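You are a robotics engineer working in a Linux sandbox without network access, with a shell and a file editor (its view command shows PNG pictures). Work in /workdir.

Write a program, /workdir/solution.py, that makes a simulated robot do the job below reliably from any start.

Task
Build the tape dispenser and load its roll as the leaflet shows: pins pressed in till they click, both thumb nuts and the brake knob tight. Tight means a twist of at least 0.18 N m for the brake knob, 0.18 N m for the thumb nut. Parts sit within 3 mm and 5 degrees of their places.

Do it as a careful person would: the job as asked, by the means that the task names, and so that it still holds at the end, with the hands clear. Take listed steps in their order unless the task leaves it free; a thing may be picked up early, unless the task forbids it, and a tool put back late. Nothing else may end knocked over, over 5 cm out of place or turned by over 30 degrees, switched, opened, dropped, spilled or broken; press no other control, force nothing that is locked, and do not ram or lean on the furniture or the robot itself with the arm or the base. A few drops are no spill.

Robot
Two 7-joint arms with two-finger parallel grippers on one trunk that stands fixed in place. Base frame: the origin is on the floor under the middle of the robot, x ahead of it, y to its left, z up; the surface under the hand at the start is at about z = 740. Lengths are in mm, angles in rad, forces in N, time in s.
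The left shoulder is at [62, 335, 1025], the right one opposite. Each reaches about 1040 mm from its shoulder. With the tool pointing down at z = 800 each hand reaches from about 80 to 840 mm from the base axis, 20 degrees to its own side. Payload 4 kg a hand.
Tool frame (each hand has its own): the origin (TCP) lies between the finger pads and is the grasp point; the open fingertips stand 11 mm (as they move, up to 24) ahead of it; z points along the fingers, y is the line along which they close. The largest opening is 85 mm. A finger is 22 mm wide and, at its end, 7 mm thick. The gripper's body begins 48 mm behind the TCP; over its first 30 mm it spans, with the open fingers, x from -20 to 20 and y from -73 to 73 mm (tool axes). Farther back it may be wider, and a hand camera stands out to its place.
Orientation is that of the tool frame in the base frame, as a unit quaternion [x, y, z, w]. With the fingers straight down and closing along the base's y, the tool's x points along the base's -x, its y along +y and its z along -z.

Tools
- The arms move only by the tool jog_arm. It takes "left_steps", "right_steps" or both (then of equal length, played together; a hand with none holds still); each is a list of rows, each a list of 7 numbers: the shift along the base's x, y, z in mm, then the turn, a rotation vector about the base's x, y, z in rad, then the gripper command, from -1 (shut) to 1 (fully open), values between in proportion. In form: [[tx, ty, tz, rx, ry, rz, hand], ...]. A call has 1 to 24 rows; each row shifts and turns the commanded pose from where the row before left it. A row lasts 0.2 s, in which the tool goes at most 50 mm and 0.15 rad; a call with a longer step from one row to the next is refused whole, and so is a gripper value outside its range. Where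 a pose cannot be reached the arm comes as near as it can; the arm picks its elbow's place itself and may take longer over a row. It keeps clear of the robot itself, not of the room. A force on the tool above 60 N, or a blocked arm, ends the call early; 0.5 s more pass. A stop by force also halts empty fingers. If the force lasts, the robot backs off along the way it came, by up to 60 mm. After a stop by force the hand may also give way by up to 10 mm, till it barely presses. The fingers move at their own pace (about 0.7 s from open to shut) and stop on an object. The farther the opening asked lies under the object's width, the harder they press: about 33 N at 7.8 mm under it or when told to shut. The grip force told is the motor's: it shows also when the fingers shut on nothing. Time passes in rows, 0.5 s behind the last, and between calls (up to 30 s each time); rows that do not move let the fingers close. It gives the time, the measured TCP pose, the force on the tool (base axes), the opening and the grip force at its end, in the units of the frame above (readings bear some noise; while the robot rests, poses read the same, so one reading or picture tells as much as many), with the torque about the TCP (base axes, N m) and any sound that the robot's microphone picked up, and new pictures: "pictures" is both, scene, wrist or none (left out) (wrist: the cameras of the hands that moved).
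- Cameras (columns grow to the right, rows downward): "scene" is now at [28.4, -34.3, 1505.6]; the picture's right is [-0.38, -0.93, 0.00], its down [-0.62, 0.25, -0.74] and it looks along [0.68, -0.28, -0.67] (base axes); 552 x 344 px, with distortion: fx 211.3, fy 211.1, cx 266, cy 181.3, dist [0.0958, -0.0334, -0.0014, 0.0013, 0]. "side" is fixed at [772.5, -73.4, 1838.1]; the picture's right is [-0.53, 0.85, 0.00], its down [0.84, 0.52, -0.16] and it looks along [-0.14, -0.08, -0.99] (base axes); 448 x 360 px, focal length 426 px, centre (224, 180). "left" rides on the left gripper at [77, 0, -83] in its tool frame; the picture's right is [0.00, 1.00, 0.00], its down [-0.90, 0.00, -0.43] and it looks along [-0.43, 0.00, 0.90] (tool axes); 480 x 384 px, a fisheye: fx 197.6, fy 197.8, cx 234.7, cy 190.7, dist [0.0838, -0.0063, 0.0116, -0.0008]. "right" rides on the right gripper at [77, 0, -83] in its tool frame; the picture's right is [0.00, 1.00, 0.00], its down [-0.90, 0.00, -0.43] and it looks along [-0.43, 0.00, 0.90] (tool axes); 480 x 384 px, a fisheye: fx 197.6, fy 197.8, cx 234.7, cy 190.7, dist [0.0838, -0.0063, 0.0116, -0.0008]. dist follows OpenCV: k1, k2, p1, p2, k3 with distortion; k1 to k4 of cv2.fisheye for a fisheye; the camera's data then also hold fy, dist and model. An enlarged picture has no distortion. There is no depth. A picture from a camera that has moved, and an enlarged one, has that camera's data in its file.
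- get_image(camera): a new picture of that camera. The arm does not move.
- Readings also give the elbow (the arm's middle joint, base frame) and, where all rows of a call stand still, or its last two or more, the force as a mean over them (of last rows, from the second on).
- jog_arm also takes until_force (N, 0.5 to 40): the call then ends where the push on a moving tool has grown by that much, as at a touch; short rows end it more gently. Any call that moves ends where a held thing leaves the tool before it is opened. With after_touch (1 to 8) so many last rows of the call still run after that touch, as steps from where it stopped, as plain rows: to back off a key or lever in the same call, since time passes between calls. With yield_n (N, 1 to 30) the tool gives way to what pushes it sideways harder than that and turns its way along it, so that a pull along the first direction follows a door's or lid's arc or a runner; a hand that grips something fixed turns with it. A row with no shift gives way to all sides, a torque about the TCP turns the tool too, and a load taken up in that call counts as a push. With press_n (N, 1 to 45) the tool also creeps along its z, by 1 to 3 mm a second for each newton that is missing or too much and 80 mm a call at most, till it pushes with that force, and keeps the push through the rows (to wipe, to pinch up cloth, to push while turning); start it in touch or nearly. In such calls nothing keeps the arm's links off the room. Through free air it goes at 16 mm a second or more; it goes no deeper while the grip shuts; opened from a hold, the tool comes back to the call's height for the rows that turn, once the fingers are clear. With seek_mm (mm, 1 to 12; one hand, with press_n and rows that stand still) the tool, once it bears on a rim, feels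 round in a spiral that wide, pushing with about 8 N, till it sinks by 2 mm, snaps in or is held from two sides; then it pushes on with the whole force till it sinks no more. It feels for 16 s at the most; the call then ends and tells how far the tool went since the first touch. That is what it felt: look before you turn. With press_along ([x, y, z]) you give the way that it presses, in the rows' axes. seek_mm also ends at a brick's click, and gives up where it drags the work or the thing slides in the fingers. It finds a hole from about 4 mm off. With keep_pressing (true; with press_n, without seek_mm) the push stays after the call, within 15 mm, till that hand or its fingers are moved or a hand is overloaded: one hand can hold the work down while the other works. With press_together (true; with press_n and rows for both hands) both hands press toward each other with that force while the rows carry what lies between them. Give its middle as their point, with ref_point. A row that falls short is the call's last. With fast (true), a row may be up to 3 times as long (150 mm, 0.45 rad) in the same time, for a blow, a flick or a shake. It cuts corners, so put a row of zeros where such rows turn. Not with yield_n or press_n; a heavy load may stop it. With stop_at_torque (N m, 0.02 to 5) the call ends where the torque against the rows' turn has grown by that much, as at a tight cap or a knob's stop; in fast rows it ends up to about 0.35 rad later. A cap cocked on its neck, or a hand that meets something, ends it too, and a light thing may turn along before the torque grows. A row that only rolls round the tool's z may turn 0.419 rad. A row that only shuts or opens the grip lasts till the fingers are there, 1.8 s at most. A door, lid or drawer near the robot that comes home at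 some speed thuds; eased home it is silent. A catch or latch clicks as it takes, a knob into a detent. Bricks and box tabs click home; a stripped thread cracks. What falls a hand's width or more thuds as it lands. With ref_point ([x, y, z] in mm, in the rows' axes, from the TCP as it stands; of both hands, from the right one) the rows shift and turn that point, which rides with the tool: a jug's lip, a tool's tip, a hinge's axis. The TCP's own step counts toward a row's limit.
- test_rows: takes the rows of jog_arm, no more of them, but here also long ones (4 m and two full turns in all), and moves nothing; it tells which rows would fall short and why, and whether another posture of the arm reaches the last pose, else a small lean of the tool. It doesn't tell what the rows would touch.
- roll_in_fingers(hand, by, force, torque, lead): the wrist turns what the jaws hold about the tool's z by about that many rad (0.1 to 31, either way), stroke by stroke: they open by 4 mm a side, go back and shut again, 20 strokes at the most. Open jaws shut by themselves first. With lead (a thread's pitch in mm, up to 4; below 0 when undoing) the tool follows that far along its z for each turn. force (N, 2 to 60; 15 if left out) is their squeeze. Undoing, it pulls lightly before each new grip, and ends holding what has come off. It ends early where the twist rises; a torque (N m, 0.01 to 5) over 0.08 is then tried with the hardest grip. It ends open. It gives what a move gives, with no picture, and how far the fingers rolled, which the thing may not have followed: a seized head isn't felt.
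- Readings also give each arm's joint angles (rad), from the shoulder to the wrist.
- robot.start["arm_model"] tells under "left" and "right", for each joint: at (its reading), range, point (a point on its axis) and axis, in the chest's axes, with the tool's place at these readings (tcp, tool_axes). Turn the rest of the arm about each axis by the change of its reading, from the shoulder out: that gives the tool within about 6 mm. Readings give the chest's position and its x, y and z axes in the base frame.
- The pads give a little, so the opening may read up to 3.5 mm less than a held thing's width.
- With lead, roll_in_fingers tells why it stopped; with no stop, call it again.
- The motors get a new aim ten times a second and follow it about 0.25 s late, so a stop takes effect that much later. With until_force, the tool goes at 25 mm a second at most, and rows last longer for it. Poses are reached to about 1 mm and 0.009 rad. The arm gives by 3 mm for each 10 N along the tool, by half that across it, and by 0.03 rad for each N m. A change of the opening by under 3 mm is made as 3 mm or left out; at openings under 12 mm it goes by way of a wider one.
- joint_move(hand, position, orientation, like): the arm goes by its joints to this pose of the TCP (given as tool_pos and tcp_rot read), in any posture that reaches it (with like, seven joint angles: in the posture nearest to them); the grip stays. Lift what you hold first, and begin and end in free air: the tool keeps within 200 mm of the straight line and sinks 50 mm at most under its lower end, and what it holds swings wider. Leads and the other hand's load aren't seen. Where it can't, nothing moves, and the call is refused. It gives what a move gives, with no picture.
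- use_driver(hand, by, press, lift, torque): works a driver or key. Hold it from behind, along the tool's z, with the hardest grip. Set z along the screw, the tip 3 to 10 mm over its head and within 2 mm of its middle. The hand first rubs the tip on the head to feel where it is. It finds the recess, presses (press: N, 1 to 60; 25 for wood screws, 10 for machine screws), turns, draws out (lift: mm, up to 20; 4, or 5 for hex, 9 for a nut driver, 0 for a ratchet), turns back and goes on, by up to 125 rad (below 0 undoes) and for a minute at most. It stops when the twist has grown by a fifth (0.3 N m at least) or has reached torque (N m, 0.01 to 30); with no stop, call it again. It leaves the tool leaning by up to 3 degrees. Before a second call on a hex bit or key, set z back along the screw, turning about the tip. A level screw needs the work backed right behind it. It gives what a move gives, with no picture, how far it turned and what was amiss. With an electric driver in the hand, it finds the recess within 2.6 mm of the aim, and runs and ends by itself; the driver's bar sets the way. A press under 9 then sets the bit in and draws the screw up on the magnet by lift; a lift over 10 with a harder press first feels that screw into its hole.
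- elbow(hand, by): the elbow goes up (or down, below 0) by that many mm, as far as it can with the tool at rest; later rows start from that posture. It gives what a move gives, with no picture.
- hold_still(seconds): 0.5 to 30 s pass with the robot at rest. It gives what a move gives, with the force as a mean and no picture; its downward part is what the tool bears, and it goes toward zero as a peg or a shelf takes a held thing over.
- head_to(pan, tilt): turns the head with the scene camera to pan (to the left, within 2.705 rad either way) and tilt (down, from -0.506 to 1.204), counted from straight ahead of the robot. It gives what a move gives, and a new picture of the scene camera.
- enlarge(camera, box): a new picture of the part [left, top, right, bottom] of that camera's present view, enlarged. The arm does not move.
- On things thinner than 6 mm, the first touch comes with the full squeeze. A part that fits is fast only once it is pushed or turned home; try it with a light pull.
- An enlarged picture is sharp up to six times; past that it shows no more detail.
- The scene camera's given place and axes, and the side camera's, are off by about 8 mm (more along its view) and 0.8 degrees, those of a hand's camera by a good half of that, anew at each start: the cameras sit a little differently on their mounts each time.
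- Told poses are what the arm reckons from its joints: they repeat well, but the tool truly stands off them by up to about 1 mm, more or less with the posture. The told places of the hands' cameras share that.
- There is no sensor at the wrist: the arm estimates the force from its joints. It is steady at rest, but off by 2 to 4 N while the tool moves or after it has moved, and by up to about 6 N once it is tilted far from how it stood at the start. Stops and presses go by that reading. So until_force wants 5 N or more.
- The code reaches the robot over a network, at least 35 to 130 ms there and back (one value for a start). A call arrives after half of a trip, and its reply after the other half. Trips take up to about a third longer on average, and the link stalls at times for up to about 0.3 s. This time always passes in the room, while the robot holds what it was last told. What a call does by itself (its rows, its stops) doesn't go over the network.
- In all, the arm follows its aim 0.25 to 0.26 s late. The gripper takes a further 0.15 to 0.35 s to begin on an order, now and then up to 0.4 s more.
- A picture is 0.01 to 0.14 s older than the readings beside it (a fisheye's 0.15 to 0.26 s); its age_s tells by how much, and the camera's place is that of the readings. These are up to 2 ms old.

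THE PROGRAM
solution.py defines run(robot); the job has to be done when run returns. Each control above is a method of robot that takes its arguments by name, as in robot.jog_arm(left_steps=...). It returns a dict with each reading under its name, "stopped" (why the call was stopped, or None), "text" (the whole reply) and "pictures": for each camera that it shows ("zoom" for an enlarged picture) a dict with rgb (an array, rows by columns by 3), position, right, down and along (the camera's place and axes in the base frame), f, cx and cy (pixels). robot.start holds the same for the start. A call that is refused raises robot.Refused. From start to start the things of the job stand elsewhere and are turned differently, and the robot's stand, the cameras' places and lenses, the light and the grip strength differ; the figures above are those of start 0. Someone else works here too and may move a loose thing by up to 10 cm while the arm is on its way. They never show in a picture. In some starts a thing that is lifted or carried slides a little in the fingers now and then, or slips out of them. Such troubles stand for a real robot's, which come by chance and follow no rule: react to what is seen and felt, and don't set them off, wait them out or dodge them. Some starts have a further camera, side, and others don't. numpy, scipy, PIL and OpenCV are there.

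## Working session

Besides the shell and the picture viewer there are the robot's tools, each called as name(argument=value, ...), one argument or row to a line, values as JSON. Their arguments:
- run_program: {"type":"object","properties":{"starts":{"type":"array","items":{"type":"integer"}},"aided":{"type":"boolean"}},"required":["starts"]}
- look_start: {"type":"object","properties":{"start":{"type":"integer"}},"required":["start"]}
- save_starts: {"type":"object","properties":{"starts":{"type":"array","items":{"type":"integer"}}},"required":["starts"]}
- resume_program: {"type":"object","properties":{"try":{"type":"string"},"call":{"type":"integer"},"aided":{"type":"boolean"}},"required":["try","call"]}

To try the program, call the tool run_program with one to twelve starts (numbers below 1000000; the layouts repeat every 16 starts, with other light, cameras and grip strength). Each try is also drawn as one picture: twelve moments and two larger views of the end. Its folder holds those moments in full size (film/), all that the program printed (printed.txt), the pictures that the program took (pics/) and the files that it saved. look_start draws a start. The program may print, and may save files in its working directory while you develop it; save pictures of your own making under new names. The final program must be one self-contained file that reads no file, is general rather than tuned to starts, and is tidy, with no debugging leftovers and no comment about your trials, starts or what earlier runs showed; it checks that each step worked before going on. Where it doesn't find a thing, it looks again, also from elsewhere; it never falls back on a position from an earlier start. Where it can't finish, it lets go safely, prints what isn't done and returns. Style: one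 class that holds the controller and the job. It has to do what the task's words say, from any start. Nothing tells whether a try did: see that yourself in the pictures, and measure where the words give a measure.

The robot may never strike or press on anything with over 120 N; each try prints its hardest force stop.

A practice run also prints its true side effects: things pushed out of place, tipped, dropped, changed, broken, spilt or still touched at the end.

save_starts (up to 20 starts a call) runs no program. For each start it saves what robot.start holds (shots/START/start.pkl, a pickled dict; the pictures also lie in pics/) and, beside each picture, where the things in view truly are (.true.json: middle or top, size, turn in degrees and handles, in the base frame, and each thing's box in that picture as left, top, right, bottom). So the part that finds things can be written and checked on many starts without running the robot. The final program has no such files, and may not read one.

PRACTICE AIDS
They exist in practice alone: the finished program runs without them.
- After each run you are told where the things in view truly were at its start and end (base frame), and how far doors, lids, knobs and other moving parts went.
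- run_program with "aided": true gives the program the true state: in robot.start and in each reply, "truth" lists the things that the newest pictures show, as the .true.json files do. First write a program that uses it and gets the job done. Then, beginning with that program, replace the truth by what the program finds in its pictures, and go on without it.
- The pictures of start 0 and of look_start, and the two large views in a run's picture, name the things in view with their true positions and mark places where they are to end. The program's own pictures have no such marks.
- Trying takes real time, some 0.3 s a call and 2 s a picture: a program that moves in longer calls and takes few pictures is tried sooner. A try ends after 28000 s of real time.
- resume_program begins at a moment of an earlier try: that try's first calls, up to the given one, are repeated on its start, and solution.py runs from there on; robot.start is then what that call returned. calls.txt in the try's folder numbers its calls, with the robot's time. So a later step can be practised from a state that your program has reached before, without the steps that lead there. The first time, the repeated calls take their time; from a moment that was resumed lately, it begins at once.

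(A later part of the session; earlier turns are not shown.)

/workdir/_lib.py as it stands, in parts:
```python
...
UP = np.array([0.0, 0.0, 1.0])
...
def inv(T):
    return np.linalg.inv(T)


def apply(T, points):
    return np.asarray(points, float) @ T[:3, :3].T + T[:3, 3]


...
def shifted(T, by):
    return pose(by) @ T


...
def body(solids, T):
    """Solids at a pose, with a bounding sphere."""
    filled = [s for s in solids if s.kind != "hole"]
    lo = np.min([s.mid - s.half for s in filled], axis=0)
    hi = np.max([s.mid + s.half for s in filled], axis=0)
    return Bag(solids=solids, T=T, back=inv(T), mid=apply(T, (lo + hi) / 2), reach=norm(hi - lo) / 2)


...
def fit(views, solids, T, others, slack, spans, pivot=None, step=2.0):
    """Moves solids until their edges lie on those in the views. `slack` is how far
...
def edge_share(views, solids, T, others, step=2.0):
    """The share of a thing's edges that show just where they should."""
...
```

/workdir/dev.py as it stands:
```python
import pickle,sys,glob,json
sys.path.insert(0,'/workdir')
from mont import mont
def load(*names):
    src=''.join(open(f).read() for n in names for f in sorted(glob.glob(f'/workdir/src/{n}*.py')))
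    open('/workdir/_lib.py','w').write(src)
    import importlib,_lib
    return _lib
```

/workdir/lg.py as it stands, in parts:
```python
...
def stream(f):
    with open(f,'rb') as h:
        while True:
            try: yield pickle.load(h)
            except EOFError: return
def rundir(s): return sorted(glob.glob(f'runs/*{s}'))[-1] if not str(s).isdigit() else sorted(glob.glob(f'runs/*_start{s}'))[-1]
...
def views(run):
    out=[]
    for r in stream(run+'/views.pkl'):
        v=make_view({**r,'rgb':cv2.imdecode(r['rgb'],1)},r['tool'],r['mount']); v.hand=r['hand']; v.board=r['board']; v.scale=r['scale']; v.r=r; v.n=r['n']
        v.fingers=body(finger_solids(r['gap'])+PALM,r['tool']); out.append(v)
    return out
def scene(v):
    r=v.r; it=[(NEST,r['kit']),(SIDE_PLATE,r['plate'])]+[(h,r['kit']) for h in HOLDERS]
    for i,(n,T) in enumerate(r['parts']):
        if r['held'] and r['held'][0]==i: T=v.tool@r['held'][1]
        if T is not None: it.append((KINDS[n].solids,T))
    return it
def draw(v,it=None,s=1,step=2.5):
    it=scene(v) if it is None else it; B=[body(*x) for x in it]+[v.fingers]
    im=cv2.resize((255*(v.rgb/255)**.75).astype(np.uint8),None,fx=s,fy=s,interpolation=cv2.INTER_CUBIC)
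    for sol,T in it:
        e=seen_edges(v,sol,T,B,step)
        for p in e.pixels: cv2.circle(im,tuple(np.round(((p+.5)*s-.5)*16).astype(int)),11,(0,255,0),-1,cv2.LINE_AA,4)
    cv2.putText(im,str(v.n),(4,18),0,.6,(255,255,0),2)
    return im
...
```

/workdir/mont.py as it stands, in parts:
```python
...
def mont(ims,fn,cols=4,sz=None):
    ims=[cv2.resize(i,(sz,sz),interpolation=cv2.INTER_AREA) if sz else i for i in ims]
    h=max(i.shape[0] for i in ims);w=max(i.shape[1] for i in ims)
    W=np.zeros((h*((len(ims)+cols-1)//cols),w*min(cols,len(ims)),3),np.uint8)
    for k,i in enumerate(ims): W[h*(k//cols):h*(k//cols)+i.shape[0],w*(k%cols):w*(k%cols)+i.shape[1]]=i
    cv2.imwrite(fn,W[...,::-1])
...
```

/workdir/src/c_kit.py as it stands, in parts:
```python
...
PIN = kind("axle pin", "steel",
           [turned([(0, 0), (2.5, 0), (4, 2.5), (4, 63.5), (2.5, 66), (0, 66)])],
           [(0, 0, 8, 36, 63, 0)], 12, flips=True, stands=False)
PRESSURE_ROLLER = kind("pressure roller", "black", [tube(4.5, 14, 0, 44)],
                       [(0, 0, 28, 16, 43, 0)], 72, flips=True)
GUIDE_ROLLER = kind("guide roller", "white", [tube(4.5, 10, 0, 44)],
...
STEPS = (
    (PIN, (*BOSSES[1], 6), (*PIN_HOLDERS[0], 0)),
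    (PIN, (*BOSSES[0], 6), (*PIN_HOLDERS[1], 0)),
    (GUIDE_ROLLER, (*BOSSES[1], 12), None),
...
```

```bash
cd /workdir && cat src/b_vis.py src/d_arm.py src/e_find.py
```

```text
# ----------------------------------------------------------------------------
# Pictures: projecting, finding edges, fitting solids to them
# ----------------------------------------------------------------------------


def make_view(picture, tool, mount):
    """An enlarged (so undistorted) picture, taken at a tool pose."""
    rgb = np.asarray(picture["rgb"], np.float32)
    soft = cv2.GaussianBlur(np.log(rgb + 20), (0, 0), 0.9)
    return Bag(rgb=rgb, soft=soft, f=picture["f"], centre=np.array([picture["cx"], picture["cy"]]) - 0.5,
               size=np.array(rgb.shape[1::-1]), tool=tool, T=tool @ mount, maps={})


def project(view, points):
    p = apply(inv(view.T), points)
    return view.centre + view.f * p[..., :2] / np.maximum(p[..., 2:], 1.0)


def sight_lines(view, pixels):
    flat = (np.asarray(pixels, float) - view.centre) / view.f
    return unit(np.concatenate([flat, np.ones_like(flat[..., :1])], axis=-1) @ view.T[:3, :3].T)


def on_level(view, pixels, z):
    ray, eye = sight_lines(view, pixels), view.T[:3, 3]
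    return eye + ray * ((z - eye[2]) / np.minimum(ray[..., 2], -1e-3))[..., None]


def within(view, pixels, margin=3):
    return np.all((pixels >= margin) & (pixels <= view.size - 1 - margin), axis=-1)


def sample(image, pixels):
    grid = np.asarray(pixels, np.float32)
    return cv2.remap(image, grid[..., 0], grid[..., 1], cv2.INTER_LINEAR, borderMode=cv2.BORDER_REPLICATE)


def ramp(x, low, high):
    return np.clip((x - low) / (high - low), 0, 1)


def likeness(view, colour):
    """How well each pixel has a colour, judged against the kit board's grey."""
    if colour not in view.maps:
        level = np.log(cv2.GaussianBlur(view.rgb, (0, 0), 0.8) + 8) - np.log(view.board + 8)
        red, green, blue = np.moveaxis(level.astype(np.float32), -1, 0)
        warm, yellow = red - green, green - blue
        grey = 1 - ramp(np.maximum(np.abs(warm - 0.03), np.abs(yellow)), 0.13, 0.22)

        def lighter(size):
            """Than the surroundings, `size` mm across."""
            coarse = np.clip(128 + 64 * blue[::2, ::2], 0, 255).astype(np.uint8)
            around = cv2.medianBlur(coarse, int(np.clip(size * view.scale / 2, 3, 250)) | 1)
            return blue - (cv2.resize(around, blue.shape[::-1]) - 128.0) / 64

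        view.maps[colour] = {
            "orange": lambda: ramp(warm, 0.13, 0.25) * ramp(yellow, 0.12, 0.25),
            "brass": lambda: np.maximum(ramp(yellow, 0.16, 0.36) * ramp(0.4 - np.abs(warm - 0.18), 0, 0.1),
                                        0.7 * ramp(lighter(50), 0.2, 0.4) * ramp(green, 0.25, 0.45)),
            "red": lambda: ramp(warm - np.abs(yellow), 0.2, 0.45),
            "green": lambda: ramp(-warm, 0.08, 0.18) * ramp(yellow, -0.03, 0.08),
            "blue": lambda: ramp(-yellow, 0.13, 0.28) * ramp(-warm, 0.04, 0.13),
            "black": lambda: ramp(-red, 0.2, 0.42) * grey,
            "white": lambda: ramp(np.minimum(lighter(70), blue), 0.1, 0.3) * grey * ramp(blue - red, -0.24, -0.1),
            "steel": lambda: ramp(np.abs(lighter(40)), 0.12, 0.35),
        }[colour]().astype(np.float32)
    return view.maps[colour]


def seen_edges(view, solids, T, others, step):
    """The edges of a thing that should show in a view; `outer` marks its outline."""
    eye = view.T[:3, 3]
    own, along, out, rim = outline(solids, apply(inv(T), eye), step)
    points = apply(T, own)
    pixels = project(view, points)
    keep = within(view, pixels)
    keep[keep] = ~hidden([body(solids, T), *others], points[keep], eye)
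    own, along, out, rim, pixels = (a[keep] for a in (own, along, out, rim, pixels))
    normal = unit((project(view, apply(T, own + 0.1 * along)) - pixels)[:, ::-1] * (1, -1))
    outward = project(view, apply(T, own + 0.1 * out)) - pixels
    normal *= np.where(np.sum(normal * outward, axis=1) < 0, -1, 1)[:, None]
    scale = view.f / norm(body(solids, T).mid - eye)
    farthest = (project(view, points) @ normal.T).max(axis=0, initial=-np.inf)
    outer = rim & (np.sum(pixels * normal, axis=1) > farthest - 0.7 * scale)
    return Bag(view=view, own=own, pixels=pixels, normal=normal, rim=rim, outer=outer, scale=scale)


def match_edges(e, span, image=None):
    """Looks up to `span` pixels across each edge for the step in the picture."""
    image = e.view.soft if image is None else image
    across = np.arange(-np.ceil(span) - 2, np.ceil(span) + 3)
    sideways = np.array([-1.5, 0, 1.5])[:, None, None, None] * (e.normal[:, ::-1] * (1, -1))[:, None]
    grid = e.pixels[:, None] + across[:, None] * e.normal[:, None]
    colours = np.mean([sample(image, grid + s) for s in sideways], axis=0)
    slope = norm(colours[:, 2:] - colours[:, :-2]) / 2
    left, mid, right = slope[:, :-2], slope[:, 1:-1], slope[:, 2:]
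    strength = mid / (mid + 0.05)
    rating = np.where((mid >= left) & (mid > right), strength, 0) * np.exp(-0.7 * (across[2:-2] / span) ** 2)
    rows, best = np.arange(len(rating)), rating.argmax(axis=1)
    l, m, r = left[rows, best], mid[rows, best], right[rows, best]
    shift = across[2:-2][best] + np.clip((l - r) / np.minimum(2 * (l + r - 2 * m), -1e-6), -0.5, 0.5)
    e.found = e.pixels + shift[:, None] * e.normal
    e.shift = shift
    e.strength = np.where(rating[rows, best] > 0, np.clip((m - 0.012) / 0.04, 0, 1), 0)
    return e


def misses(e, T):
    return np.sum((project(e.view, apply(T, e.own)) - e.found) * e.normal, axis=1)


def robust_solve(residuals, weights, prior, start, width):
    """Gauss-Newton with Cauchy weights; `prior` gives further, plain residuals."""
    x = np.array(start, float)
    probes = 1e-4 * np.eye(len(x))
    for _ in range(3):
        r, p = residuals(x), prior(x)
        J = np.stack([residuals(x + d) - r for d in probes], axis=1) / 1e-4
        P = np.stack([prior(x + d) - p for d in probes], axis=1) / 1e-4
        step = np.zeros(len(x))
        for _ in range(3):
            w = weights / (1 + ((r + J @ step) / width) ** 2) / width ** 2
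            step = -np.linalg.solve(J.T @ (J * w[:, None]) + P.T @ P, J.T @ (w * r) + P.T @ p)
        x += step
        if np.abs(J @ step).max() < 0.3:
            break
    return x


# ----------------------------------------------------------------------------
# The arm and its hand
# ----------------------------------------------------------------------------

HANDS = ("right", "left")
OPEN = 85.0
CAMERA_MOUNT = pose((77, 0, -83), (0, deg(-25.5), 0)) @ pose(turn=UP * np.pi / 2)
PALM = [block((-19, 19), (-68, 68), (-100, -46))]


def fingertip(gap):
    """How far the fingertips stand ahead of the TCP at an opening."""
    return np.sqrt(57.5 ** 2 - (gap / 2 - 5.7) ** 2) - 33


def finger_solids(gap):
    tip, g = fingertip(gap), gap / 2
    return [solid for s in (-1, 1) for solid in (
        block((-11, 11), (s * g, s * (g + 6.5)), (tip - 37.5, tip)),
        block((-9, 9), (s * (g + 6.5), s * (g + 13.5)), (tip - 37.5, tip - 6)),
        block((-19, 19), (s * (g + 1), s * (g + 15)), (tip - 52, tip - 37.5)),
        block((-14, 14), (s * (g + 15), s * (g + 32)), (tip - 58, tip - 39)))]


def lattice(x, y, z, step):
    axes = [np.linspace(a, b, int(np.ceil(abs(b - a) / step)) + 1) for a, b in (x, y, z)]
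    return np.stack(np.meshgrid(*axes), axis=-1).reshape(-1, 3)


def pad_points(gap):
    """Points on the ends of the fingers, whose corners are rounded."""
    tip, g = fingertip(gap), gap / 2
    return np.vstack([points for s in (-1, 1) for points in (
        lattice((-8.5, 8.5), (s * g, s * (g + 6.5)), (tip, tip), 6.5),
        lattice((-11, 11), (s * g, s * (g + 6.5)), (tip - 2.5, tip - 2.5), 22),
        lattice((-11, 11), (s * g, s * (g + 6.5)), (tip - 10, tip - 18), 22),
        lattice((-9, 9), (s * (g + 13.5),) * 2, (tip - 6, tip - 16), 10))])


def hull_points(gap):
    """Points on the rest of the hand: linkage, palm, cameras and wrist."""
    tip, g = fingertip(gap), gap / 2
    wrist = [circle(r, z, (0, 0), 25)[0] for r, z in ((38, -102), (38, -135), (40, -170), (42, -215), (48, -270),
                                                      (52, -310))]
    sides = [points for s in (-1, 1) for points in (
        lattice((-11, 11), (s * g, s * (g + 13.5)), (tip - 27, tip - 27), 11),
        lattice((-19, 19), (s * (g + 1), s * (g + 15)), (tip - 38, tip - 38), 14),
        lattice((-14, 14), (s * (g + 31),) * 2, (tip - 40, tip - 55), 15),
        lattice((-14, 14), (s * 68,) * 2, (-65, -90), 28))]
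    return np.vstack([*wrist, *sides, lattice((-16, 16), (-30, 30), (-48, -48), 10),
                      lattice((-20, 20), (-42, 42), (-75, -75), 28),
                      lattice((58, 98), (-18, 18), (-80, -118), 20),
                      lattice((78, 78), (-46, 46), (-140, -170), 31)])


def arm_lengths(model, chest):
    points = np.array(model["point"], float)
    side = -np.sign(model["axis"][0][2])
    return Bag(shoulder=np.array([*points[0, :2], points[1, 2]]) + chest, side=side,
               upper=norm(points[3] - points[1]), fore=norm(points[5] - points[3]),
               tool=norm(np.array(model["tcp"]) - points[5]), limits=np.array(model["range"])[:, 1])


def posture(arm, T):
    """Joint angles, elbow up, for tool poses, and the room that is left to the
    nearest limit (rad; below 0 where a pose is out of reach)."""
    wrist = T[..., :3, 3] - arm.tool * T[..., :3, 2] - arm.shoulder
    span, flat = norm(wrist), norm(wrist[..., :2])
    bearing = np.arctan2(wrist[..., 1], wrist[..., 0])
    bend = np.arccos(np.clip((span ** 2 - arm.upper ** 2 - arm.fore ** 2) / (2 * arm.upper * arm.fore), -1, 1))
    lift = np.arctan2(flat, wrist[..., 2]) - np.arctan2(arm.fore * np.sin(bend), arm.upper + arm.fore * np.cos(bend))
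    cb, sb, cf, sf = np.cos(bearing), np.sin(bearing), np.cos(lift + bend), np.sin(lift + bend)
    forearm = np.stack([np.stack(row, axis=-1) for row in (
        (cb * cf, sb * cf, -sf), (-sb, cb, 0 * cb), (cb * sf, sb * sf, cf))], axis=-2)
    M = forearm @ T[..., :3, :3] * (-1, -1, 1)
    sign = np.where(M[..., 0, 2] >= 0, 1, -1)
    swing = np.arctan2(sign * M[..., 1, 2], sign * M[..., 0, 2])
    pitch = sign * np.arccos(np.clip(M[..., 2, 2], -1, 1))
    roll = np.arctan2(sign * M[..., 2, 1], -sign * M[..., 2, 0])
    joints = np.stack([-arm.side * bearing, lift, 0 * lift, bend,
                       arm.side * swing, pitch, arm.side * roll], axis=-1)
    room = (arm.limits - np.abs(joints) - (0.3, 0.1, 0, 0.08, 0, 0.08, 0.4)).min(axis=-1)
    room = np.minimum(room, arm.limits[6] - 0.4 - np.abs(wrap(swing + roll)))
    return joints, np.minimum(room, (arm.upper + arm.fore - 9 - span) / 60)


def swing_and_heading(arm, T):
    """A tool's turn as a lean from straight down and a heading; the heading is
    unwrapped round the way that the arm points, as the wrist has to turn."""
    z = T[:3, 2]
    swing = unit(np.cross(-UP, z)) * angle(-UP, z)
    x = Rotation.from_rotvec(-swing).apply(T[:3, 0])
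    wrist = T[:3, 3] - arm.tool * z - arm.shoulder
    bearing = np.arctan2(wrist[1], wrist[0])
    return np.array([*swing, bearing + wrap(np.arctan2(x[1], x[0]) - bearing)])


def between(arm, A, B, shift, turn):
    """Poses after A up to B, in steps no longer than `shift` and `turn`."""
    a, b = (np.concatenate([T[:3, 3], swing_and_heading(arm, T)]) for T in (A, B))
    if norm(offset(A, B)[3:]) < 0.2:
        b[6] = a[6] + wrap(b[6] - a[6])
    count = int(max(norm(b[:3] - a[:3]) / shift, (norm(b[3:6] - a[3:6]) + abs(b[6] - a[6])) / turn)) + 1
    return [pose(v[:3], v[3:6]) @ pointing_down(v[6]) for v in np.linspace(a, b, count + 1)[1:]]


def pulled_in(arm, T):
    """T, brought nearer to the shoulder if it lies beyond the arm's stretch."""
    wrist = T[:3, 3] - arm.tool * T[:3, 2] - arm.shoulder
    most = np.sqrt(max((arm.upper + arm.fore - 14) ** 2 - wrist[2] ** 2, 0))
    excess = max(norm(wrist[:2]) - most, 0)
    return shifted(T, np.append(-excess * unit(wrist[:2]), 0))


# ----------------------------------------------------------------------------
# Finding things in pictures
# ----------------------------------------------------------------------------


def read_board(view, kit, bodies, usual=None):
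    """Notes the board's colour in a view, and how many pixels a mm of it takes."""
    pixels = np.stack(np.meshgrid(*(np.arange(4, n, 12) for n in view.size)), axis=-1).reshape(-1, 2)
    floor, rgb, eye = on_level(view, pixels, kit[2, 3]), view.rgb[pixels[:, 1], pixels[:, 0]], view.T[:3, 3]
    plain = (np.ptp(np.log(rgb + 8), axis=-1) < 0.75) & (distance(BOARD, apply(inv(kit), floor)) < 1)
    plain[plain] = ~hidden([view.fingers, *bodies], floor[plain] + UP, eye)
    view.board = np.median(rgb[plain], axis=0) if plain.sum() > 60 or usual is None else usual
    view.scale = view.f / min(np.median(norm(floor - eye)), 600)


def plate_guesses(view, level):
    """Poses of the orange patches in a view that have the side plate's size."""
    mask = cv2.morphologyEx((likeness(view, "orange") > 0.5).astype(np.uint8), cv2.MORPH_OPEN, np.ones((5, 5)))
    rated = []
    for contour in cv2.findContours(mask, cv2.RETR_EXTERNAL, cv2.CHAIN_APPROX_NONE)[0]:
        flat = on_level(view, contour[:, 0], level + 6)[:, :2].astype(np.float32)
        middle, (a, b), turn = cv2.minAreaRect(flat)
        misfit = abs(min(a, b) - 116) + abs(max(a, b) - 220)
        if misfit < 70:
            yaw = wrap(2 * deg(turn + 90 * (a > b))) / 2
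            rated.append((misfit, pose((*middle, level), UP * yaw)))
    return [T for _, T in sorted(rated, key=lambda r: r[0])]


def fit(views, solids, T, others, slack, spans, pivot=None, step=2.0):
    """Moves solids until their edges lie on those in the views. `slack` is how far
    they may be from T, along and about the axes of `pivot`; `spans` are the
    ever shorter distances (mm) over which edges are looked for."""
    pivot = pose(body(solids, T).mid) if pivot is None else pivot
    rest = inv(pivot) @ T
    x = np.zeros(6)

    def placed(x):
        return pivot @ pose(x[:3], x[3:]) @ rest

    def residuals(x):
        now = placed(x)
        return np.concatenate([misses(e, now) for e in edges])

    for span in spans:
        edges = [seen_edges(v, solids, placed(x), [v.fingers, *others], step) for v in views]
        edges = [match_edges(e, max(span * e.scale, 1.5)) for e in edges if len(e.own)]
        if edges:
            weights = np.concatenate([e.strength * np.where(e.rim, 0.3, 0.15) for e in edges])
            x = robust_solve(residuals, weights, lambda x: x / slack, x, max(0.5, 0.3 * span * edges[0].scale))
    return placed(x)


def calibrate(views, plate):
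    """The camera's true place on the hand and the side plate's pose, from views of
    the plate: first by its orange outline alone, then by all its edges."""
    slack = np.concatenate([[6, 6, 6, 0.012, 0.012, 0.012], [20, 20, 3, 1e-4, 1e-4, 0.1],
                            np.tile([0.3, 0.3, 0.3, 0.001, 0.001, 0.001], len(views))])
    x = np.zeros(len(slack))

    def placed(x):
        for view, sway in zip(views, x[12:].reshape(-1, 6)):
            view.T = nudged(view.tool, sway) @ nudged(CAMERA_MOUNT, x[:6])
        return nudged(plate, x[6:12])

    def residuals(x):
        T = placed(x)
        return np.concatenate([misses(e, T) for e in edges])

    for span, rough in ((25, True), (12, True), (5, True), (3, True), (3, False), (2, False), (1.5, False),
                        (1, False), (0.5, False)):
        T = placed(x)
        solids = SIDE_PLATE[:1] if rough else SIDE_PLATE
        edges = [seen_edges(v, solids, T, [body(NEST, T), v.fingers], 2.0) for v in views]
        edges = [match_edges(e, max(span * e.scale, 1.5), np.dstack([likeness(e.view, "orange")] * 2) if rough else None)
                 for e in edges if len(e.own)]
        weights = np.concatenate([e.strength * (e.outer if rough else 1) for e in edges])
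        x = robust_solve(residuals, 0.3 * weights, lambda x: x / slack, x, max(0.5, span))
    return nudged(CAMERA_MOUNT, x[:6]), placed(x)


def edge_share(views, solids, T, others, step=2.0):
    """The share of a thing's edges that show just where they should."""
    hits = []
    for view in views:
        e = seen_edges(view, solids, T, [view.fingers, *others], step)
        if len(e.own):
            tolerance = max(0.5 * e.scale, 1.0)
            match_edges(e, 2 * tolerance)
            hits.append(e.strength * np.exp(-0.5 * (e.shift / tolerance) ** 2))
    return np.concatenate(hits).mean() if hits else 0.0


def rating(views, kind, T, others):
    """How well the views bear out a part at a pose (about 0.8 if it is there): its edges
    show, and its colour lies inside its outline but not outside."""
    steps = []
    for view in views:
        e = seen_edges(view, kind.solids, T, [view.fingers, *others], 3.0)
        if e.outer.any():
            sides = e.pixels[e.outer] + np.array([-1, 1])[:, None, None] * max(1.2 * e.scale, 2.2) * e.normal[e.outer]
            inside, outside = sample(likeness(view, kind.colour), sides)
            steps.append(inside - outside)
    contrast = np.concatenate(steps).mean() if steps else 0.0
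    return 0.65 * edge_share(views, kind.solids, T, others) + 0.35 * contrast


def unexplained(view, colour, bodies):
    """The likeness to a colour, but for what known bodies cover."""
    covered = np.zeros(view.rgb.shape[:2], np.uint8)
    for b in bodies:
        for s in b.solids:
            if s.kind != "hole" and b.reach < 300:
                pixels = project(view, apply(b.T, np.vstack([c[0] for c in creases(s, 4)])))
                cv2.fillConvexPoly(covered, cv2.convexHull(np.clip(pixels, -5000, 5000).astype(np.int32)), 1)
    return likeness(view, colour) * (1 - cv2.dilate(covered, np.ones((5, 5))))


def spots(views, kind, bodies, kit, area):
    """Places in an area of the kit's frame where a part's colour gathers, best first."""
    (x0, x1), (y0, y1) = np.clip(area[0], -250, 230), np.clip(area[1], -540, 540)
    xy = np.stack(np.meshgrid(np.arange(x0, x1, 2.0), np.arange(y0, y1, 2.0)), axis=-1)
    maps = [unexplained(view, kind.colour, bodies) for view in views]
    size, best = min(kind.reach, 1.2 * max(s.half[:2].max() for s in kind.solids if s.kind != "hole")) / 2, 0
    beyond = circle(0.7 * kind.reach + 3, 0, (0, 0), 1e3)[0][:, :2]
    for level in (-3, 10, 24, kind.height):
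        points = apply(kit, np.dstack([xy, np.full(xy.shape[:2], level)]))
        total, count = 0, 0
        for view, image in zip(views, maps):
            pixels = project(view, points)
            seen = within(view, pixels)
            here = cv2.GaussianBlur(sample(image, pixels) * seen, (0, 0), 0.6 * size)
            around = [ndimage.shift(here, d, order=0, mode="nearest") for d in beyond]
            blob = here - np.max([a + b for a, b in zip(around[:6], around[6:])], axis=0) / 2
            total, count = total + seen * np.sqrt(np.maximum(blob, 0)), count + seen
        best = np.maximum(best, total / (count + 0.5))
    peaks = (best >= ndimage.maximum_filter(best, int(2 * size) + 5)) & (best > 0.15)
    return [apply(kit, (*p, 0)) for p in xy[peaks][np.argsort(-best[peaks])]]


def attitudes(kind):
    """The ways in which a part may stand, lean or lie."""
    if kind.round:
        tilts = deg([0, 13, 27, 42, 58, 74, 90] + ([] if kind.flips else [106, 122, 138, 153, 167, 180]))
        return [pose(turn=UP * a) @ pose(turn=(0, tilt, 0)) for tilt in tilts
                for a in np.arange(0, 2 * np.pi - 0.1, 0.26 / max(np.sin(tilt), 0.01))]
    faces = [(0, 0, 0), (0, np.pi / 2, 0), (np.pi / 2, 0, 0)] if kind.flips else [(0, 0, 0), (np.pi, 0, 0)]
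    leans = [(0, 0, 0), (0.24, 0, 0), (-0.24, 0, 0), (0, 0.24, 0), (0, -0.24, 0)]
    return [pose(turn=UP * a) @ pose(turn=lean) @ pose(turn=face) for face in faces
            for lean in leans[:1 if any(face) and kind.flips else 5]
            for a in np.arange(0, np.pi * (1 if kind.flips else 2), np.pi / 18)]


def evidence(view, colour, centre, cell, half):
    """Around a point, in cells of `cell` mm and for 16 directions: how strong an edge
    lies across that direction, and how much of the colour ends there."""
    zoom = cell * view.f / norm(centre - view.T[:3, 3])
    corner = project(view, centre) - half * zoom
    grid = corner + zoom * np.stack(np.meshgrid(*[np.arange(2 * half + 1)] * 2), axis=-1)
    soft, like = (sample(cv2.GaussianBlur(a, (0, 0), 0.5 * zoom), grid) for a in (view.soft, likeness(view, colour)))
    gy, gx = np.gradient(soft, axis=(0, 1))
    edges, ends = [], []
    for a in np.arange(16) * np.pi / 8:
        c, s = np.cos(a), np.sin(a)
        across = np.maximum(norm(c * gx + s * gy) - 0.7 * norm(c * gy - s * gx), 0)
        edges.append(cv2.GaussianBlur(across / (across + 0.06), (0, 0), 0.6))
        inside, outside = (ndimage.shift(like, (k * s, k * c), order=1) for k in (1.8, -1.8))
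        ends.append(inside - outside)
    return Bag(view=view, corner=corner, zoom=zoom, maps=np.array([edges, ends]) * within(view, grid))


def scan(views, kind, foot, bodies, radius):
    """Tries a part in every attitude near a point on the board; the poses, best first."""
    cell = np.clip(kind.reach / 16, 1.0, 2.2)
    sway = int((radius + 16) / cell)
    half = sway + int((1.35 * kind.reach + 20) / cell)
    fields = [evidence(view, kind.colour, foot + UP * 15, cell, half) for view in views]
    shifts = lattice((-radius, radius), (-radius, radius), (0, 0), cell)
    shifts = np.vstack([shifts + UP * z for z in range(-12, 9, 4)])
    rated, screens = [], [b for b in bodies if b.reach < 300]
    for A in attitudes(kind):
        lowest = apply(A, kind.skin - kind.mid)[:, 2].min()
        T = shifted(A @ pose(-kind.mid), foot - UP * lowest)
        mid, total = apply(T, kind.mid), np.zeros(len(shifts))
        for f in fields:
            e = seen_edges(f.view, kind.solids, T, screens, 3 * cell)
            if not e.outer.any():
                continue
            col, row = np.clip(np.round((e.pixels - f.corner) / f.zoom) - sway, 0, 2 * (half - sway)).astype(int).T
            way = np.round(np.arctan2(e.normal[:, 1], e.normal[:, 0]) * 8 / np.pi).astype(int) % 16
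            windows = np.lib.stride_tricks.sliding_window_view(f.maps, (2 * sway + 1,) * 2, axis=(2, 3))
            score = 1.5 * windows[0, way, row, col].mean(axis=0) + windows[1, way, row, col][e.outer].mean(axis=0)
            moved = (project(f.view, mid + shifts) - project(f.view, mid)) / f.zoom + sway
            total += sample(score.astype(np.float32), moved[None])[0]
        rated.append((total.max(), shifted(T, shifts[total.argmax()])))
    return [T for _, T in sorted(rated, key=lambda r: -r[0])]


def turn_between(kind, A, B):
    """The angle between two poses of a part, its symmetry aside."""
    if kind.round:
        a = angle(A[:3, 2], B[:3, 2])
        return min(a, np.pi - a) if kind.flips else a
    return min(norm(offset(A, B @ twin)[3:]) for twin in kind.twins)


def levelled(kind, T, board):
    """The nearest pose in which a part stands or lies level on the board or the table."""
    up = T[2, :3] * (np.abs(T[2, :3]) == np.abs(T[2, :3]).max())
    if kind.round and not up[2]:
        up = T[2, :3] * (1, 1, 0)
    up, mid = T[:3, :3] @ up, apply(T, kind.mid)
    T = pose(mid, unit(np.cross(up, UP)) * angle(up, UP)) @ shifted(T, -mid)
    lowest = apply(T, kind.skin)[:, 2].min()
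    return shifted(T, UP * (board - lowest - BOARD_THICKNESS * (lowest < board - BOARD_THICKNESS / 2)))


def search(views, kind, foot, bodies, radius=18.0):
    """The best pose of a part near a point on the board, and its rating."""
    views = [v for v in views if within(v, project(v, foot + UP * 10), -10)]
    if not views:
        return None, 0.0
    bodies = [b for b in bodies if clearance([b], foot[None], 200.0)[0] < kind.reach + 90]
    poses = scan(views, kind, foot, bodies, radius)
    again = np.append(apply(poses[0], kind.mid)[:2], foot[2])
    if norm(again - foot) > 9:
        poses = scan(views, kind, again, bodies, 10.0)
    rated = []
    for candidates, count, slack, bonus in (
            (poses, 5, (5, 5, 4 if len(views) > 1 else 1.5, 0.15, 0.15, 0.15), 0.0),
            ([levelled(kind, T, foot[2]) for T in poses[:30]], 3, (5, 5, 0.5, 0.001, 0.001, 0.15), 0.04)):
        tried = []
        for T in candidates:
            if len(tried) < count and all(turn_between(kind, T, t) > min(0.42, 12 / kind.reach) for t in tried):
                tried.append(T)
                T = fit(views, kind.solids, T, bodies, np.array(slack), (4, 2.5, 1.5, 1, 0.6))
                unsupported = max(abs(clearance(bodies, apply(T, kind.skin)).min()) - 2, 0)
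                rated.append((T, rating(views, kind, T, bodies) + bonus - 0.03 * unsupported))
    return max(rated, key=lambda r: r[1])
```

```bash
cd /workdir && cat lg.py l1.py tt.py; ls runs runs/010_start3; cat runs/010_start3/notes.txt | cut -c1-330
```

```text
from dev import *
load('a','b','c','d','e')
from _lib import *
np.set_printoptions(precision=2,suppress=True,linewidth=200)
KINDS={k.name:k for k,_,_ in STEPS}
def stream(f):
    with open(f,'rb') as h:
        while True:
            try: yield pickle.load(h)
            except EOFError: return
def rundir(s): return sorted(glob.glob(f'runs/*{s}'))[-1] if not str(s).isdigit() else sorted(glob.glob(f'runs/*_start{s}'))[-1]
def toolof(r,h): return pose(r[h+'_tool_pos'],Rotation.from_quat(r[h+'_tcp_rot']).as_rotvec())
def views(run):
    out=[]
    for r in stream(run+'/views.pkl'):
        v=make_view({**r,'rgb':cv2.imdecode(r['rgb'],1)},r['tool'],r['mount']); v.hand=r['hand']; v.board=r['board']; v.scale=r['scale']; v.r=r; v.n=r['n']
        v.fingers=body(finger_solids(r['gap'])+PALM,r['tool']); out.append(v)
    return out
def scene(v):
    r=v.r; it=[(NEST,r['kit']),(SIDE_PLATE,r['plate'])]+[(h,r['kit']) for h in HOLDERS]
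    for i,(n,T) in enumerate(r['parts']):
        if r['held'] and r['held'][0]==i: T=v.tool@r['held'][1]
        if T is not None: it.append((KINDS[n].solids,T))
    return it
def draw(v,it=None,s=1,step=2.5):
    it=scene(v) if it is None else it; B=[body(*x) for x in it]+[v.fingers]
    im=cv2.resize((255*(v.rgb/255)**.75).astype(np.uint8),None,fx=s,fy=s,interpolation=cv2.INTER_CUBIC)
    for sol,T in it:
        e=seen_edges(v,sol,T,B,step)
        for p in e.pixels: cv2.circle(im,tuple(np.round(((p+.5)*s-.5)*16).astype(int)),11,(0,255,0),-1,cv2.LINE_AA,4)
    cv2.putText(im,str(v.n),(4,18),0,.6,(255,255,0),2)
    return im
if __name__=='__main__':
    V=views(rundir(sys.argv[1])); a,b=map(int,sys.argv[2:4]); V=[v for v in V if a<=v.n<=b]
    mont([draw(v) for v in V],'pics/a.png',4)
from lg import *
L=list(stream(rundir(3)+'/log.pkl'))
h='left'; C=None; n=0
for name,k,r in L[1:]:
    n+=1
    if name=='joint_move' and k['hand']==h: C=pose(k['position'],Rotation.from_quat(k['orientation']).as_rotvec())
    if name=='jog_arm' and h+'_steps' in k:
        C0=C
        for row in k[h+'_steps']: C=nudged(C,np.array(row[:6]))
        if 58<n<78: print(n,'step',offset(C0,C)[:3],'lag',offset(C,toolof(r,h))*(1,1,1,1e3,1e3,1e3),r[h+'_joint angles'],r['time'])
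import json,glob,pickle
def truth(s):
    d={}
    for f in sorted(glob.glob(f'shots/{s}/pics/*.true.json')):
        for t in json.load(open(f))['things']:
            d[(t['name'],tuple(t['centre']))]=t
    return [d[k] for k in sorted(d)]
if __name__=='__main__':
  for s in range(16):
    T=truth(s)
    b=[t for t in T if t['name']=='side plate'][0]['centre']
    o=f'{s} {b[:2]} '
    for t in T:
        n=t['name']
        if n in('side plate',) or 'board' in n: continue
        c=t['centre']
        if n in ('axle pin','tape wiper','brake washer'):
            k=(c[0]-b[0],c[1]-b[1])
            if k in((-90,200),(-90,260),(-90,330),(130,-200)): continue
        o+=f"{n.split()[-1] if n!='guide roller' and n!='pressure roller' else n[0]+'rol'}({c[0]-b[0]:.0f},{c[1]-b[1]:.0f}"
        if n in('hand grip','cheek plate'): o+=f",{t['yaw']:.0f}d"
        if t['tilt'] or t['foot_top_z'][0]!=752: o+=f" TILT{t['tilt']} {t['foot_top_z']}"
        o+=') '
    print(o,len(T))
runs:
002_start0
003_start0
004_start0
005_start0
006_start11
007_start0
007_start6
008_start1
008_start10
008_start11
008_start12
008_start13
008_start14
008_start2
008_start3
008_start4
008_start7
008_start8
008_start9
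009_start3
010_start3

runs/010_start3:
calls.txt
film
film.png
log.pkl
notes.txt
pics
printed.txt
snap0.pkl
snap1.pkl
snap2.pkl
snap3.pkl
snap4.pkl
solution.py
views.pkl
== step 0 axle pin call 52 t=82.1 cpu=35
stored axle pin [ 0.17  0.34  0.27  0.01 -0.   -0.  ] 0.75
  move left True 0.05 0.0 [ 0.    0.   67.97]
  hover [-0.87 -0.8   0.08 -0.    0.    0.  ] 0.85
   glide 30.36 [-0.33 -0.21 -0.29  2.61 -0.67  6.01]
   glide 24.36 [-0.03  0.76  0.51  0.17 -2.06 -2.24]
   glide 3 [ 0.24  0.05 -0.23  0.17 -2.06 -2.24]
   glide 0 [-0.47 -0.17 -0.53  0.17 -2.08  6.  ]
  shut 8.0 8 [-0.32  0.    0.53  0.    0.   -0.  ]
  in hand [ 0.56 -0.13  0.45  0.07  0.61 -0.  ] 0.72
  plate [-0.21  0.25 -0.19 -0.   -0.01 -0.04] 0.87
   glide 10 [ 0.65  0.53  0.85 -0.52 -0.52 -1.37]
   glide 7 [ 0.05 -0.57 -0.25 -0.52 -0.52 -1.37]
   glide 4.5 [-0.05  0.63 -0.15 -0.52 -0.52 -1.37]
   glide 2 [-0.15 -0.67  0.25 -0.52 -0.52 -1.37]
  lowered [-0.26 -0.55  0.95  0.27  0.09  0.28] [-0.4, 0.9, 7.4]
  [77] jog_arm t=143.5 heard: snap
  pressed [  3.24  -4.46 -22.25]
  sits [-0.53 -0.65  0.99  0.01  0.1   0.  ] 0.63
== step 1 axle pin call 81 t=147.8 cpu=37
stored axle pin [ 0.15  0.43  0.29  0.01 -0.01 -0.  ] 0.8
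  move left True 0.06 0.0 [ 0.    0.   67.97]
  hover [-0.32 -0.7   0.03 -0.01  0.   -0.  ] 0.88
   glide 30.36 [-0.18  0.64 -0.16 -4.36  0.36  1.14]
   glide 24.36 [ 0.48 -0.89 -0.17  5.83  1.04 -0.8 ]
   glide 3 [-0.66  0.59  0.5  -4.35  0.36 -0.84]
   glide 0 [ 0.82  0.27 -0.2   5.57 -0.94 -0.81]
  shut 7.6 8 [ 0.72 -0.    0.21  0.   -0.    0.  ]
  in hand [ 0.07  0.06  0.05 -0.06  0.17 -0.  ] 0.73
  plate [-0.82 -0.44  0.07  0.   -0.    0.18] 0.87
   glide 10 [-0.27  0.39  0.17 -1.65  1.43 -0.58]
   glide 7 [ 0.53 -0.61 -0.83 -3.7  -6.3  -0.58]
   glide 4.5 [-0.37  0.59  0.87 -1.13  3.37 -0.57]
   glide 2 [ 0.13  0.39 -0.43 -1.13  3.37 -0.57]
  lowered [ 0.1  -0.38  1.17 -0.06  0.19 -0.03] [-0.4, 0.9, 8.1]
  [106] jog_arm t=183.7 heard: snap
  pressed [  5.98  -3.74 -13.14]
  sits [ 0.15 -0.05  0.58  0.32 -0.17  0.  ] 0.63
== step 2 guide roller call 110 t=188.3 cpu=39
inspected guide roller [-0.47 -0.9  -0.1 ] 0.62 0.7
  move left True 0.15 0.0 [ 0.    0.   47.84]
  hover [-0.09  0.16  0.11 -0.01  0.   -0.  ] 0.84
   glide 28.5 [ 0.34  0.47 -0.2   3.69  1.31  3.34]
   glide 22.5 [-0.29 -0.45 -0.2   3.95  3.29  3.35]
   glide 3 [ 0.03 -0.43 -0.   -5.   -3.58 -6.86]
   glide 0 [ 0.91  0.46 -0.2   3.69  1.31  1.36]
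  shut 19.2 20 [ 0.76 -0.    0.21  0.   -0.   -0.  ]
  in hand [-0.11  0.25 -0.02 -0.51  0.04  0.  ] 0.92
  plate [ 0.29  0.09  0.05  0.   -0.   -0.01] 0.88
   glide 10 [-0.35  0.44  0.02 -0.86 -3.16 -4.45]
   glide 7 [-0.55  0.34 -0.38 -0.86 -3.16 -4.45]
   glide 4.5 [ 0.25 -0.06 -0.08 -0.87 -3.2   3.71]
   glide 2 [ 0.45 -0.46  0.22  0.32  4.96  4.51]
  [134] jog_arm t=220.2 stopped in row 5 (left hand): the force on the tool changed by as much as was asked; the commanded pose now lies on the row's line, as far along as the tool got
  lowered [ 0.41 -1.23 55.92 -0.32  0.05  0.26] [-0.3, -0.1, 1.3]
  sits [ 0.2   0.06  1.11  0.29 -0.45 -0.  ] 0.27
== step 3 pressure roller call 138 t=223.9 cpu=41
inspected pressure roller [-0.73 -1.07  0.11] 0.86 0.01
  move left True 0.03 0.0 [ 0.   0.  47.4]
  hover [-0.    0.72 -0.17  0.   -0.    0.  ] 0.91
   glide 28.94 [ 0.4  -0.66 -0.45  0.96 -1.68  6.  ]
   glide 22.94 [-0.4   0.44 -0.15  3.04  6.06 -4.69]
   glide 3 [ 0.58  0.33  0.69  2.9  -2.19 -4.69]
   glide 0 [-0.52 -0.27 -0.01 -6.25  2.33  3.55]
  shut 27.2 28 [-0.32  0.    0.01 -0.    0.   -0.  ]
  in hand [-0.33 -0.46  0.23  0.97 -0.03  0.  ] 0.89
  plate [-0.21 -0.19  0.29 -0.02 -0.01  0.03] 0.87
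   glide 10 [ 0.45 -0.1  -0.19  5.59 -2.95 -0.47]
   glide 7 [-0.65  0.5   0.51 -2.59 -1.76 -1.2 ]
   glide 4.5 [ 0.85  0.   -0.39 -1.38  6.4  -0.5 ]
   glide 2 [-0.35  0.4   0.21 -2.57 -1.76 -0.44]
  [162] jog_arm t=253.3 stopped in row 4 (left hand): the force on the tool changed by as much as was asked; the commanded pose now lies on the row's line, as far along as the tool got
  lowered [ 1.11 -0.7  55.41 -0.23 -0.31 -0.07] [0.5, -0.2, 2.4]
  sits [ 0.33  0.59  0.7   0.46 -0.09  0.  ] 0.3
== step 4 hand grip call 166 t=256.9 cpu=44
```

```bash
cd /workdir && OMP_NUM_THREADS=1 python l1.py; cat runs/010_start3/printed.txt | head -50; python - <<'E'
from lg import *
L=list(stream(rundir(3)+'/log.pkl'))
print(L[77][2]['text']); print(L[77][1])
E
```

```text
59 step [  0.01  -1.45 -19.19] lag [-1.45 -0.32 -0.13 -2.9   2.12 -2.5 ] [0.33, 0.663, -0.218, 1.573, 0.176, 0.927, -0.084] 122.3
60 step [0. 0. 0.] lag [-1.35 -0.32 -0.13 -2.9   2.13 -4.95] [0.33, 0.663, -0.22, 1.573, 0.176, 0.927, -0.084] 123.1
62 step [ -0.47  -0.59 -10.11] lag [-1.67 -0.53 -0.43 -0.3   1.44  1.06] [0.335, 0.677, -0.213, 1.585, 0.18, 0.901, -0.096] 124.7
63 step [ 0.33  0.24 -5.71] lag [-1.71  0.23  0.08 -0.12 -0.62 -1.19] [0.333, 0.684, -0.213, 1.592, 0.183, 0.885, -0.089] 125.9
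64 step [  0.06  -0.65 -21.87] lag [-1.47  0.28 -0.15  0.05 -2.68 -3.43] [0.339, 0.719, -0.204, 1.609, 0.192, 0.833, -0.098] 127.7
65 step [-0.23 -0.03 -2.77] lag [-1.94  0.11 -0.68  0.23 -4.76  2.57] [0.342, 0.723, -0.201, 1.614, 0.19, 0.824, -0.106] 128.7
66 step [0. 0. 0.] lag [-2.04  0.01 -0.18  1.77  1.04  2.58] [0.34, 0.724, -0.202, 1.609, 0.188, 0.833, -0.103] 130.1
67 step [ 0.  0. 35.] lag [-1.84  0.31 -0.18  1.77  1.04  2.58] [0.333, 0.672, -0.215, 1.576, 0.175, 0.918, -0.091] 131.5
68 step [  52.69 -169.64   -9.51] lag [-1.93 -0.75 -0.57 -3.13  2.16 -1.33] [0.553, 0.979, -0.276, 0.974, 0.239, 1.213, -0.007] 133.5
69 step [0. 0. 0.] lag [-1.93 -0.25 -0.77 -1.29  1.39  0.51] [0.553, 0.979, -0.276, 0.974, 0.239, 1.213, -0.007] 134.3
72 step [-0.05  0.67 -3.15] lag [-1.28  0.28  0.08 -1.8   0.87 -0.83] [0.555, 0.99, -0.272, 0.958, 0.239, 1.229, -0.005] 136.2
73 step [-0.65 -0.53 -3.85] lag [-1.23 -0.28 -0.18 -2.32  0.35 -2.2 ] [0.559, 0.995, -0.272, 0.96, 0.241, 1.222, -0.009] 137.2
74 step [-0.05  0.57 -2.25] lag [-1.28  0.35 -0.33 -2.84 -0.17 -3.57] [0.555, 0.995, -0.272, 0.967, 0.241, 1.215, -0.007] 138.2
75 step [ 0.05 -0.63 -2.35] lag [-1.42 -0.32 -0.09 -3.35 -0.69 -4.94] [0.559, 0.998, -0.271, 0.967, 0.241, 1.211, -0.009] 139.3
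76 step [  0.     0.   -11.25] lag [-1.42 -0.52  3.86  1.89  1.46  1.36] [0.56, 1.011, -0.267, 0.967, 0.243, 1.203, -0.016] 141.7
77 step [0. 0. 0.] lag [  1.28  -3.52 -19.34 -11.6  -10.29   1.36] [0.562, 1.033, -0.26, 0.995, 0.246, 1.136, -0.021] 143.5
time: 143.5
left_tool_pos: [563.8, -68.6, 802.5]
left_tcp_rot: [0.925, -0.38, 0.002, 0.001]
left_force: [-0.5, -0.2, 21.2]
left_mean force: [-1.02, 0.83, 17.44]
left_moment: [-0.08, 0.07, 0.05]
left_finger_gap: 8.0
left_finger_force: 39.7
left_joint angles: [0.562, 1.033, -0.26, 0.995, 0.246, 1.136, -0.021]
left_elbow: [368.0, 143.0, 1240.9]
right_tool_pos: [379.6, -470.2, 1030.0]
right_tcp_rot: [0.98, -0.199, 0.001, -0.003]
right_force: [0.4, 0.8, 2.4]
right_mean force: [0.39, 0.78, 2.41]
right_moment: [-0.03, 0.03, -0.03]
right_finger_gap: 85.2
right_finger_force: 0.0
right_joint angles: [-0.642, 0.134, -0.251, 1.773, 0.028, 1.237, -0.017]
right_elbow: [101.1, -367.0, 1442.2]
left joints allow a turn about the tool's z of: [3.491, -3.491]
chest position: [-0.3, -0.1, 1024.9]
chest axes: [[1.0, 0.0, 0.0004], [0.0, 1.0, 0.0], [-0.0004, 0.0, 1.0]]
head pan, tilt: [-0.175, 0.906]
heard: snap
{'pictures': 'none', 'left_steps': [[0.0, 0.0, 0.0, 0.0, 0.0, 0.0, -1.0], [0.0, 0.0, 0.0, 0.0, 0.0, 0.0, -1.0], [0.0, 0.0, 0.0, 0.0, 0.0, 0.0, -1.0], [0.0, 0.0, 0.0, 0.0, 0.0, 0.0, -1.0], [0.0, 0.0, 0.0, 0.0, 0.0, 0.0, -1.0], [0.0, 0.0, 0.0, 0.0, 0.0, 0.0, -1.0]], 'press_n': 40, 'press_along': [0, 0, -1]}
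```

View /workdir/runs/010_start3/film.png

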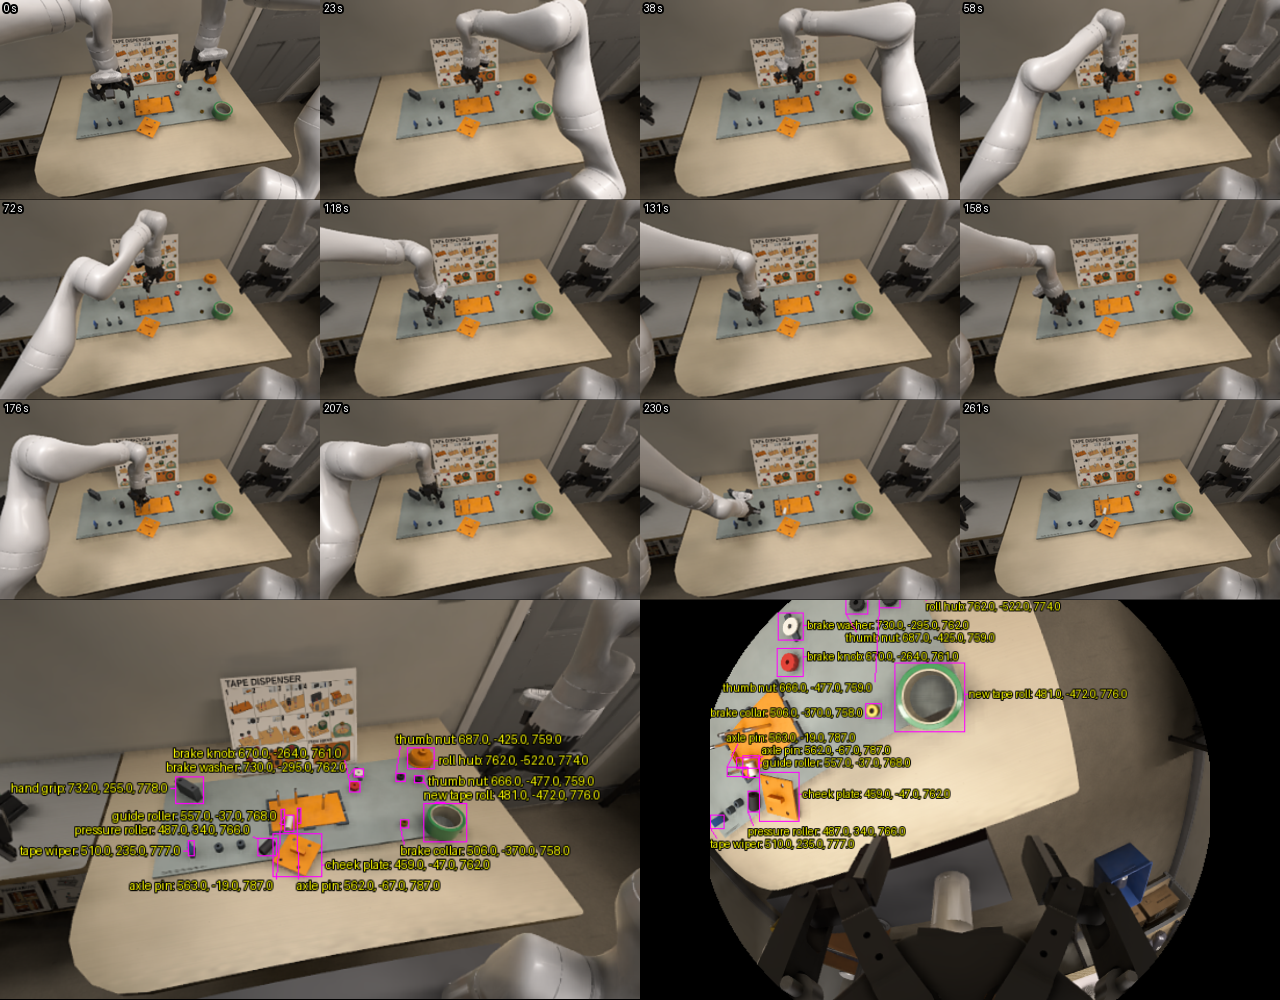

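```bash
cd /workdir && sed -i 's/(PIN, (\*BOSSES\[1\], 6)/(PIN, (*BOSSES[1], 2)/; s/(PIN, (\*BOSSES\[0\], 6)/(PIN, (*BOSSES[0], 2)/; s/43, 0)\], 72, flips/43, 0)], 68, flips/' src/c_kit.py && rm -f pics/a.png && OMP_NUM_THREADS=1 python - <<'E'
from lg import *
V=views(rundir(3))
print([v.n for v in V])
sel=[v for v in V if v.n in (128,129,137,156,157,165,100,109)]
ims=[]
for v in sel:
    it=scene(v)
    it2=[]
    for sol,T in it:
        if sol is PIN.solids and abs(T[2,3]-758)<2: 
            T=shifted(T,-4*UP)
            others=[body(*x) for x in it if x[0] is not PIN.solids]
            F=fit([v],sol,T,others,np.array([1.5,1.5,1,.03,.03,.01]),(3,2,1,.5),T)
            print(v.n,apply(inv(v.r['plate']),F[:3,3]),apply(inv(v.r['plate'])@F,(0,0,66)),edge_share([v],sol,F,others))
        it2.append((sol,T))
    ims.append(draw(v,it2))
mont(ims,'pics/a.png',4)
E
```

```text
[5, 8, 11, 14, 17, 20, 23, 24, 27, 28, 32, 35, 38, 41, 44, 47, 48, 51, 52, 55, 58, 61, 70, 71, 81, 84, 87, 90, 99, 100, 110, 113, 116, 119, 128, 129, 138, 141, 144, 147, 156, 157, 166]
100 [-37.92  29.82   1.62] [-35.67  25.91  67.47] 0.8548532745889263
128 [-37.35  29.58   2.24] [-37.06  29.26  68.24] 0.6559705790888204
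128 [-37.66  77.87   2.19] [-35.33  78.37  68.15] 0.7894277594279001
129 [-38.29  30.63   1.95] [-38.61  30.28  67.95] 0.7294130931643791
129 [-37.65  78.22   1.89] [-35.95  78.67  67.87] 0.7339666850479208
156 [-38.  30.   2.] [-38.  30.  68.] 0.0
156 [-37.61  77.14   2.32] [-36.64  77.56  68.32] 0.9469581057127202
157 [-37.28  28.87   1.79] [-36.19  27.26  67.76] 0.7978090461788064
157 [-38.48  77.71   1.88] [-37.04  78.15  67.87] 0.7024751877670321
```

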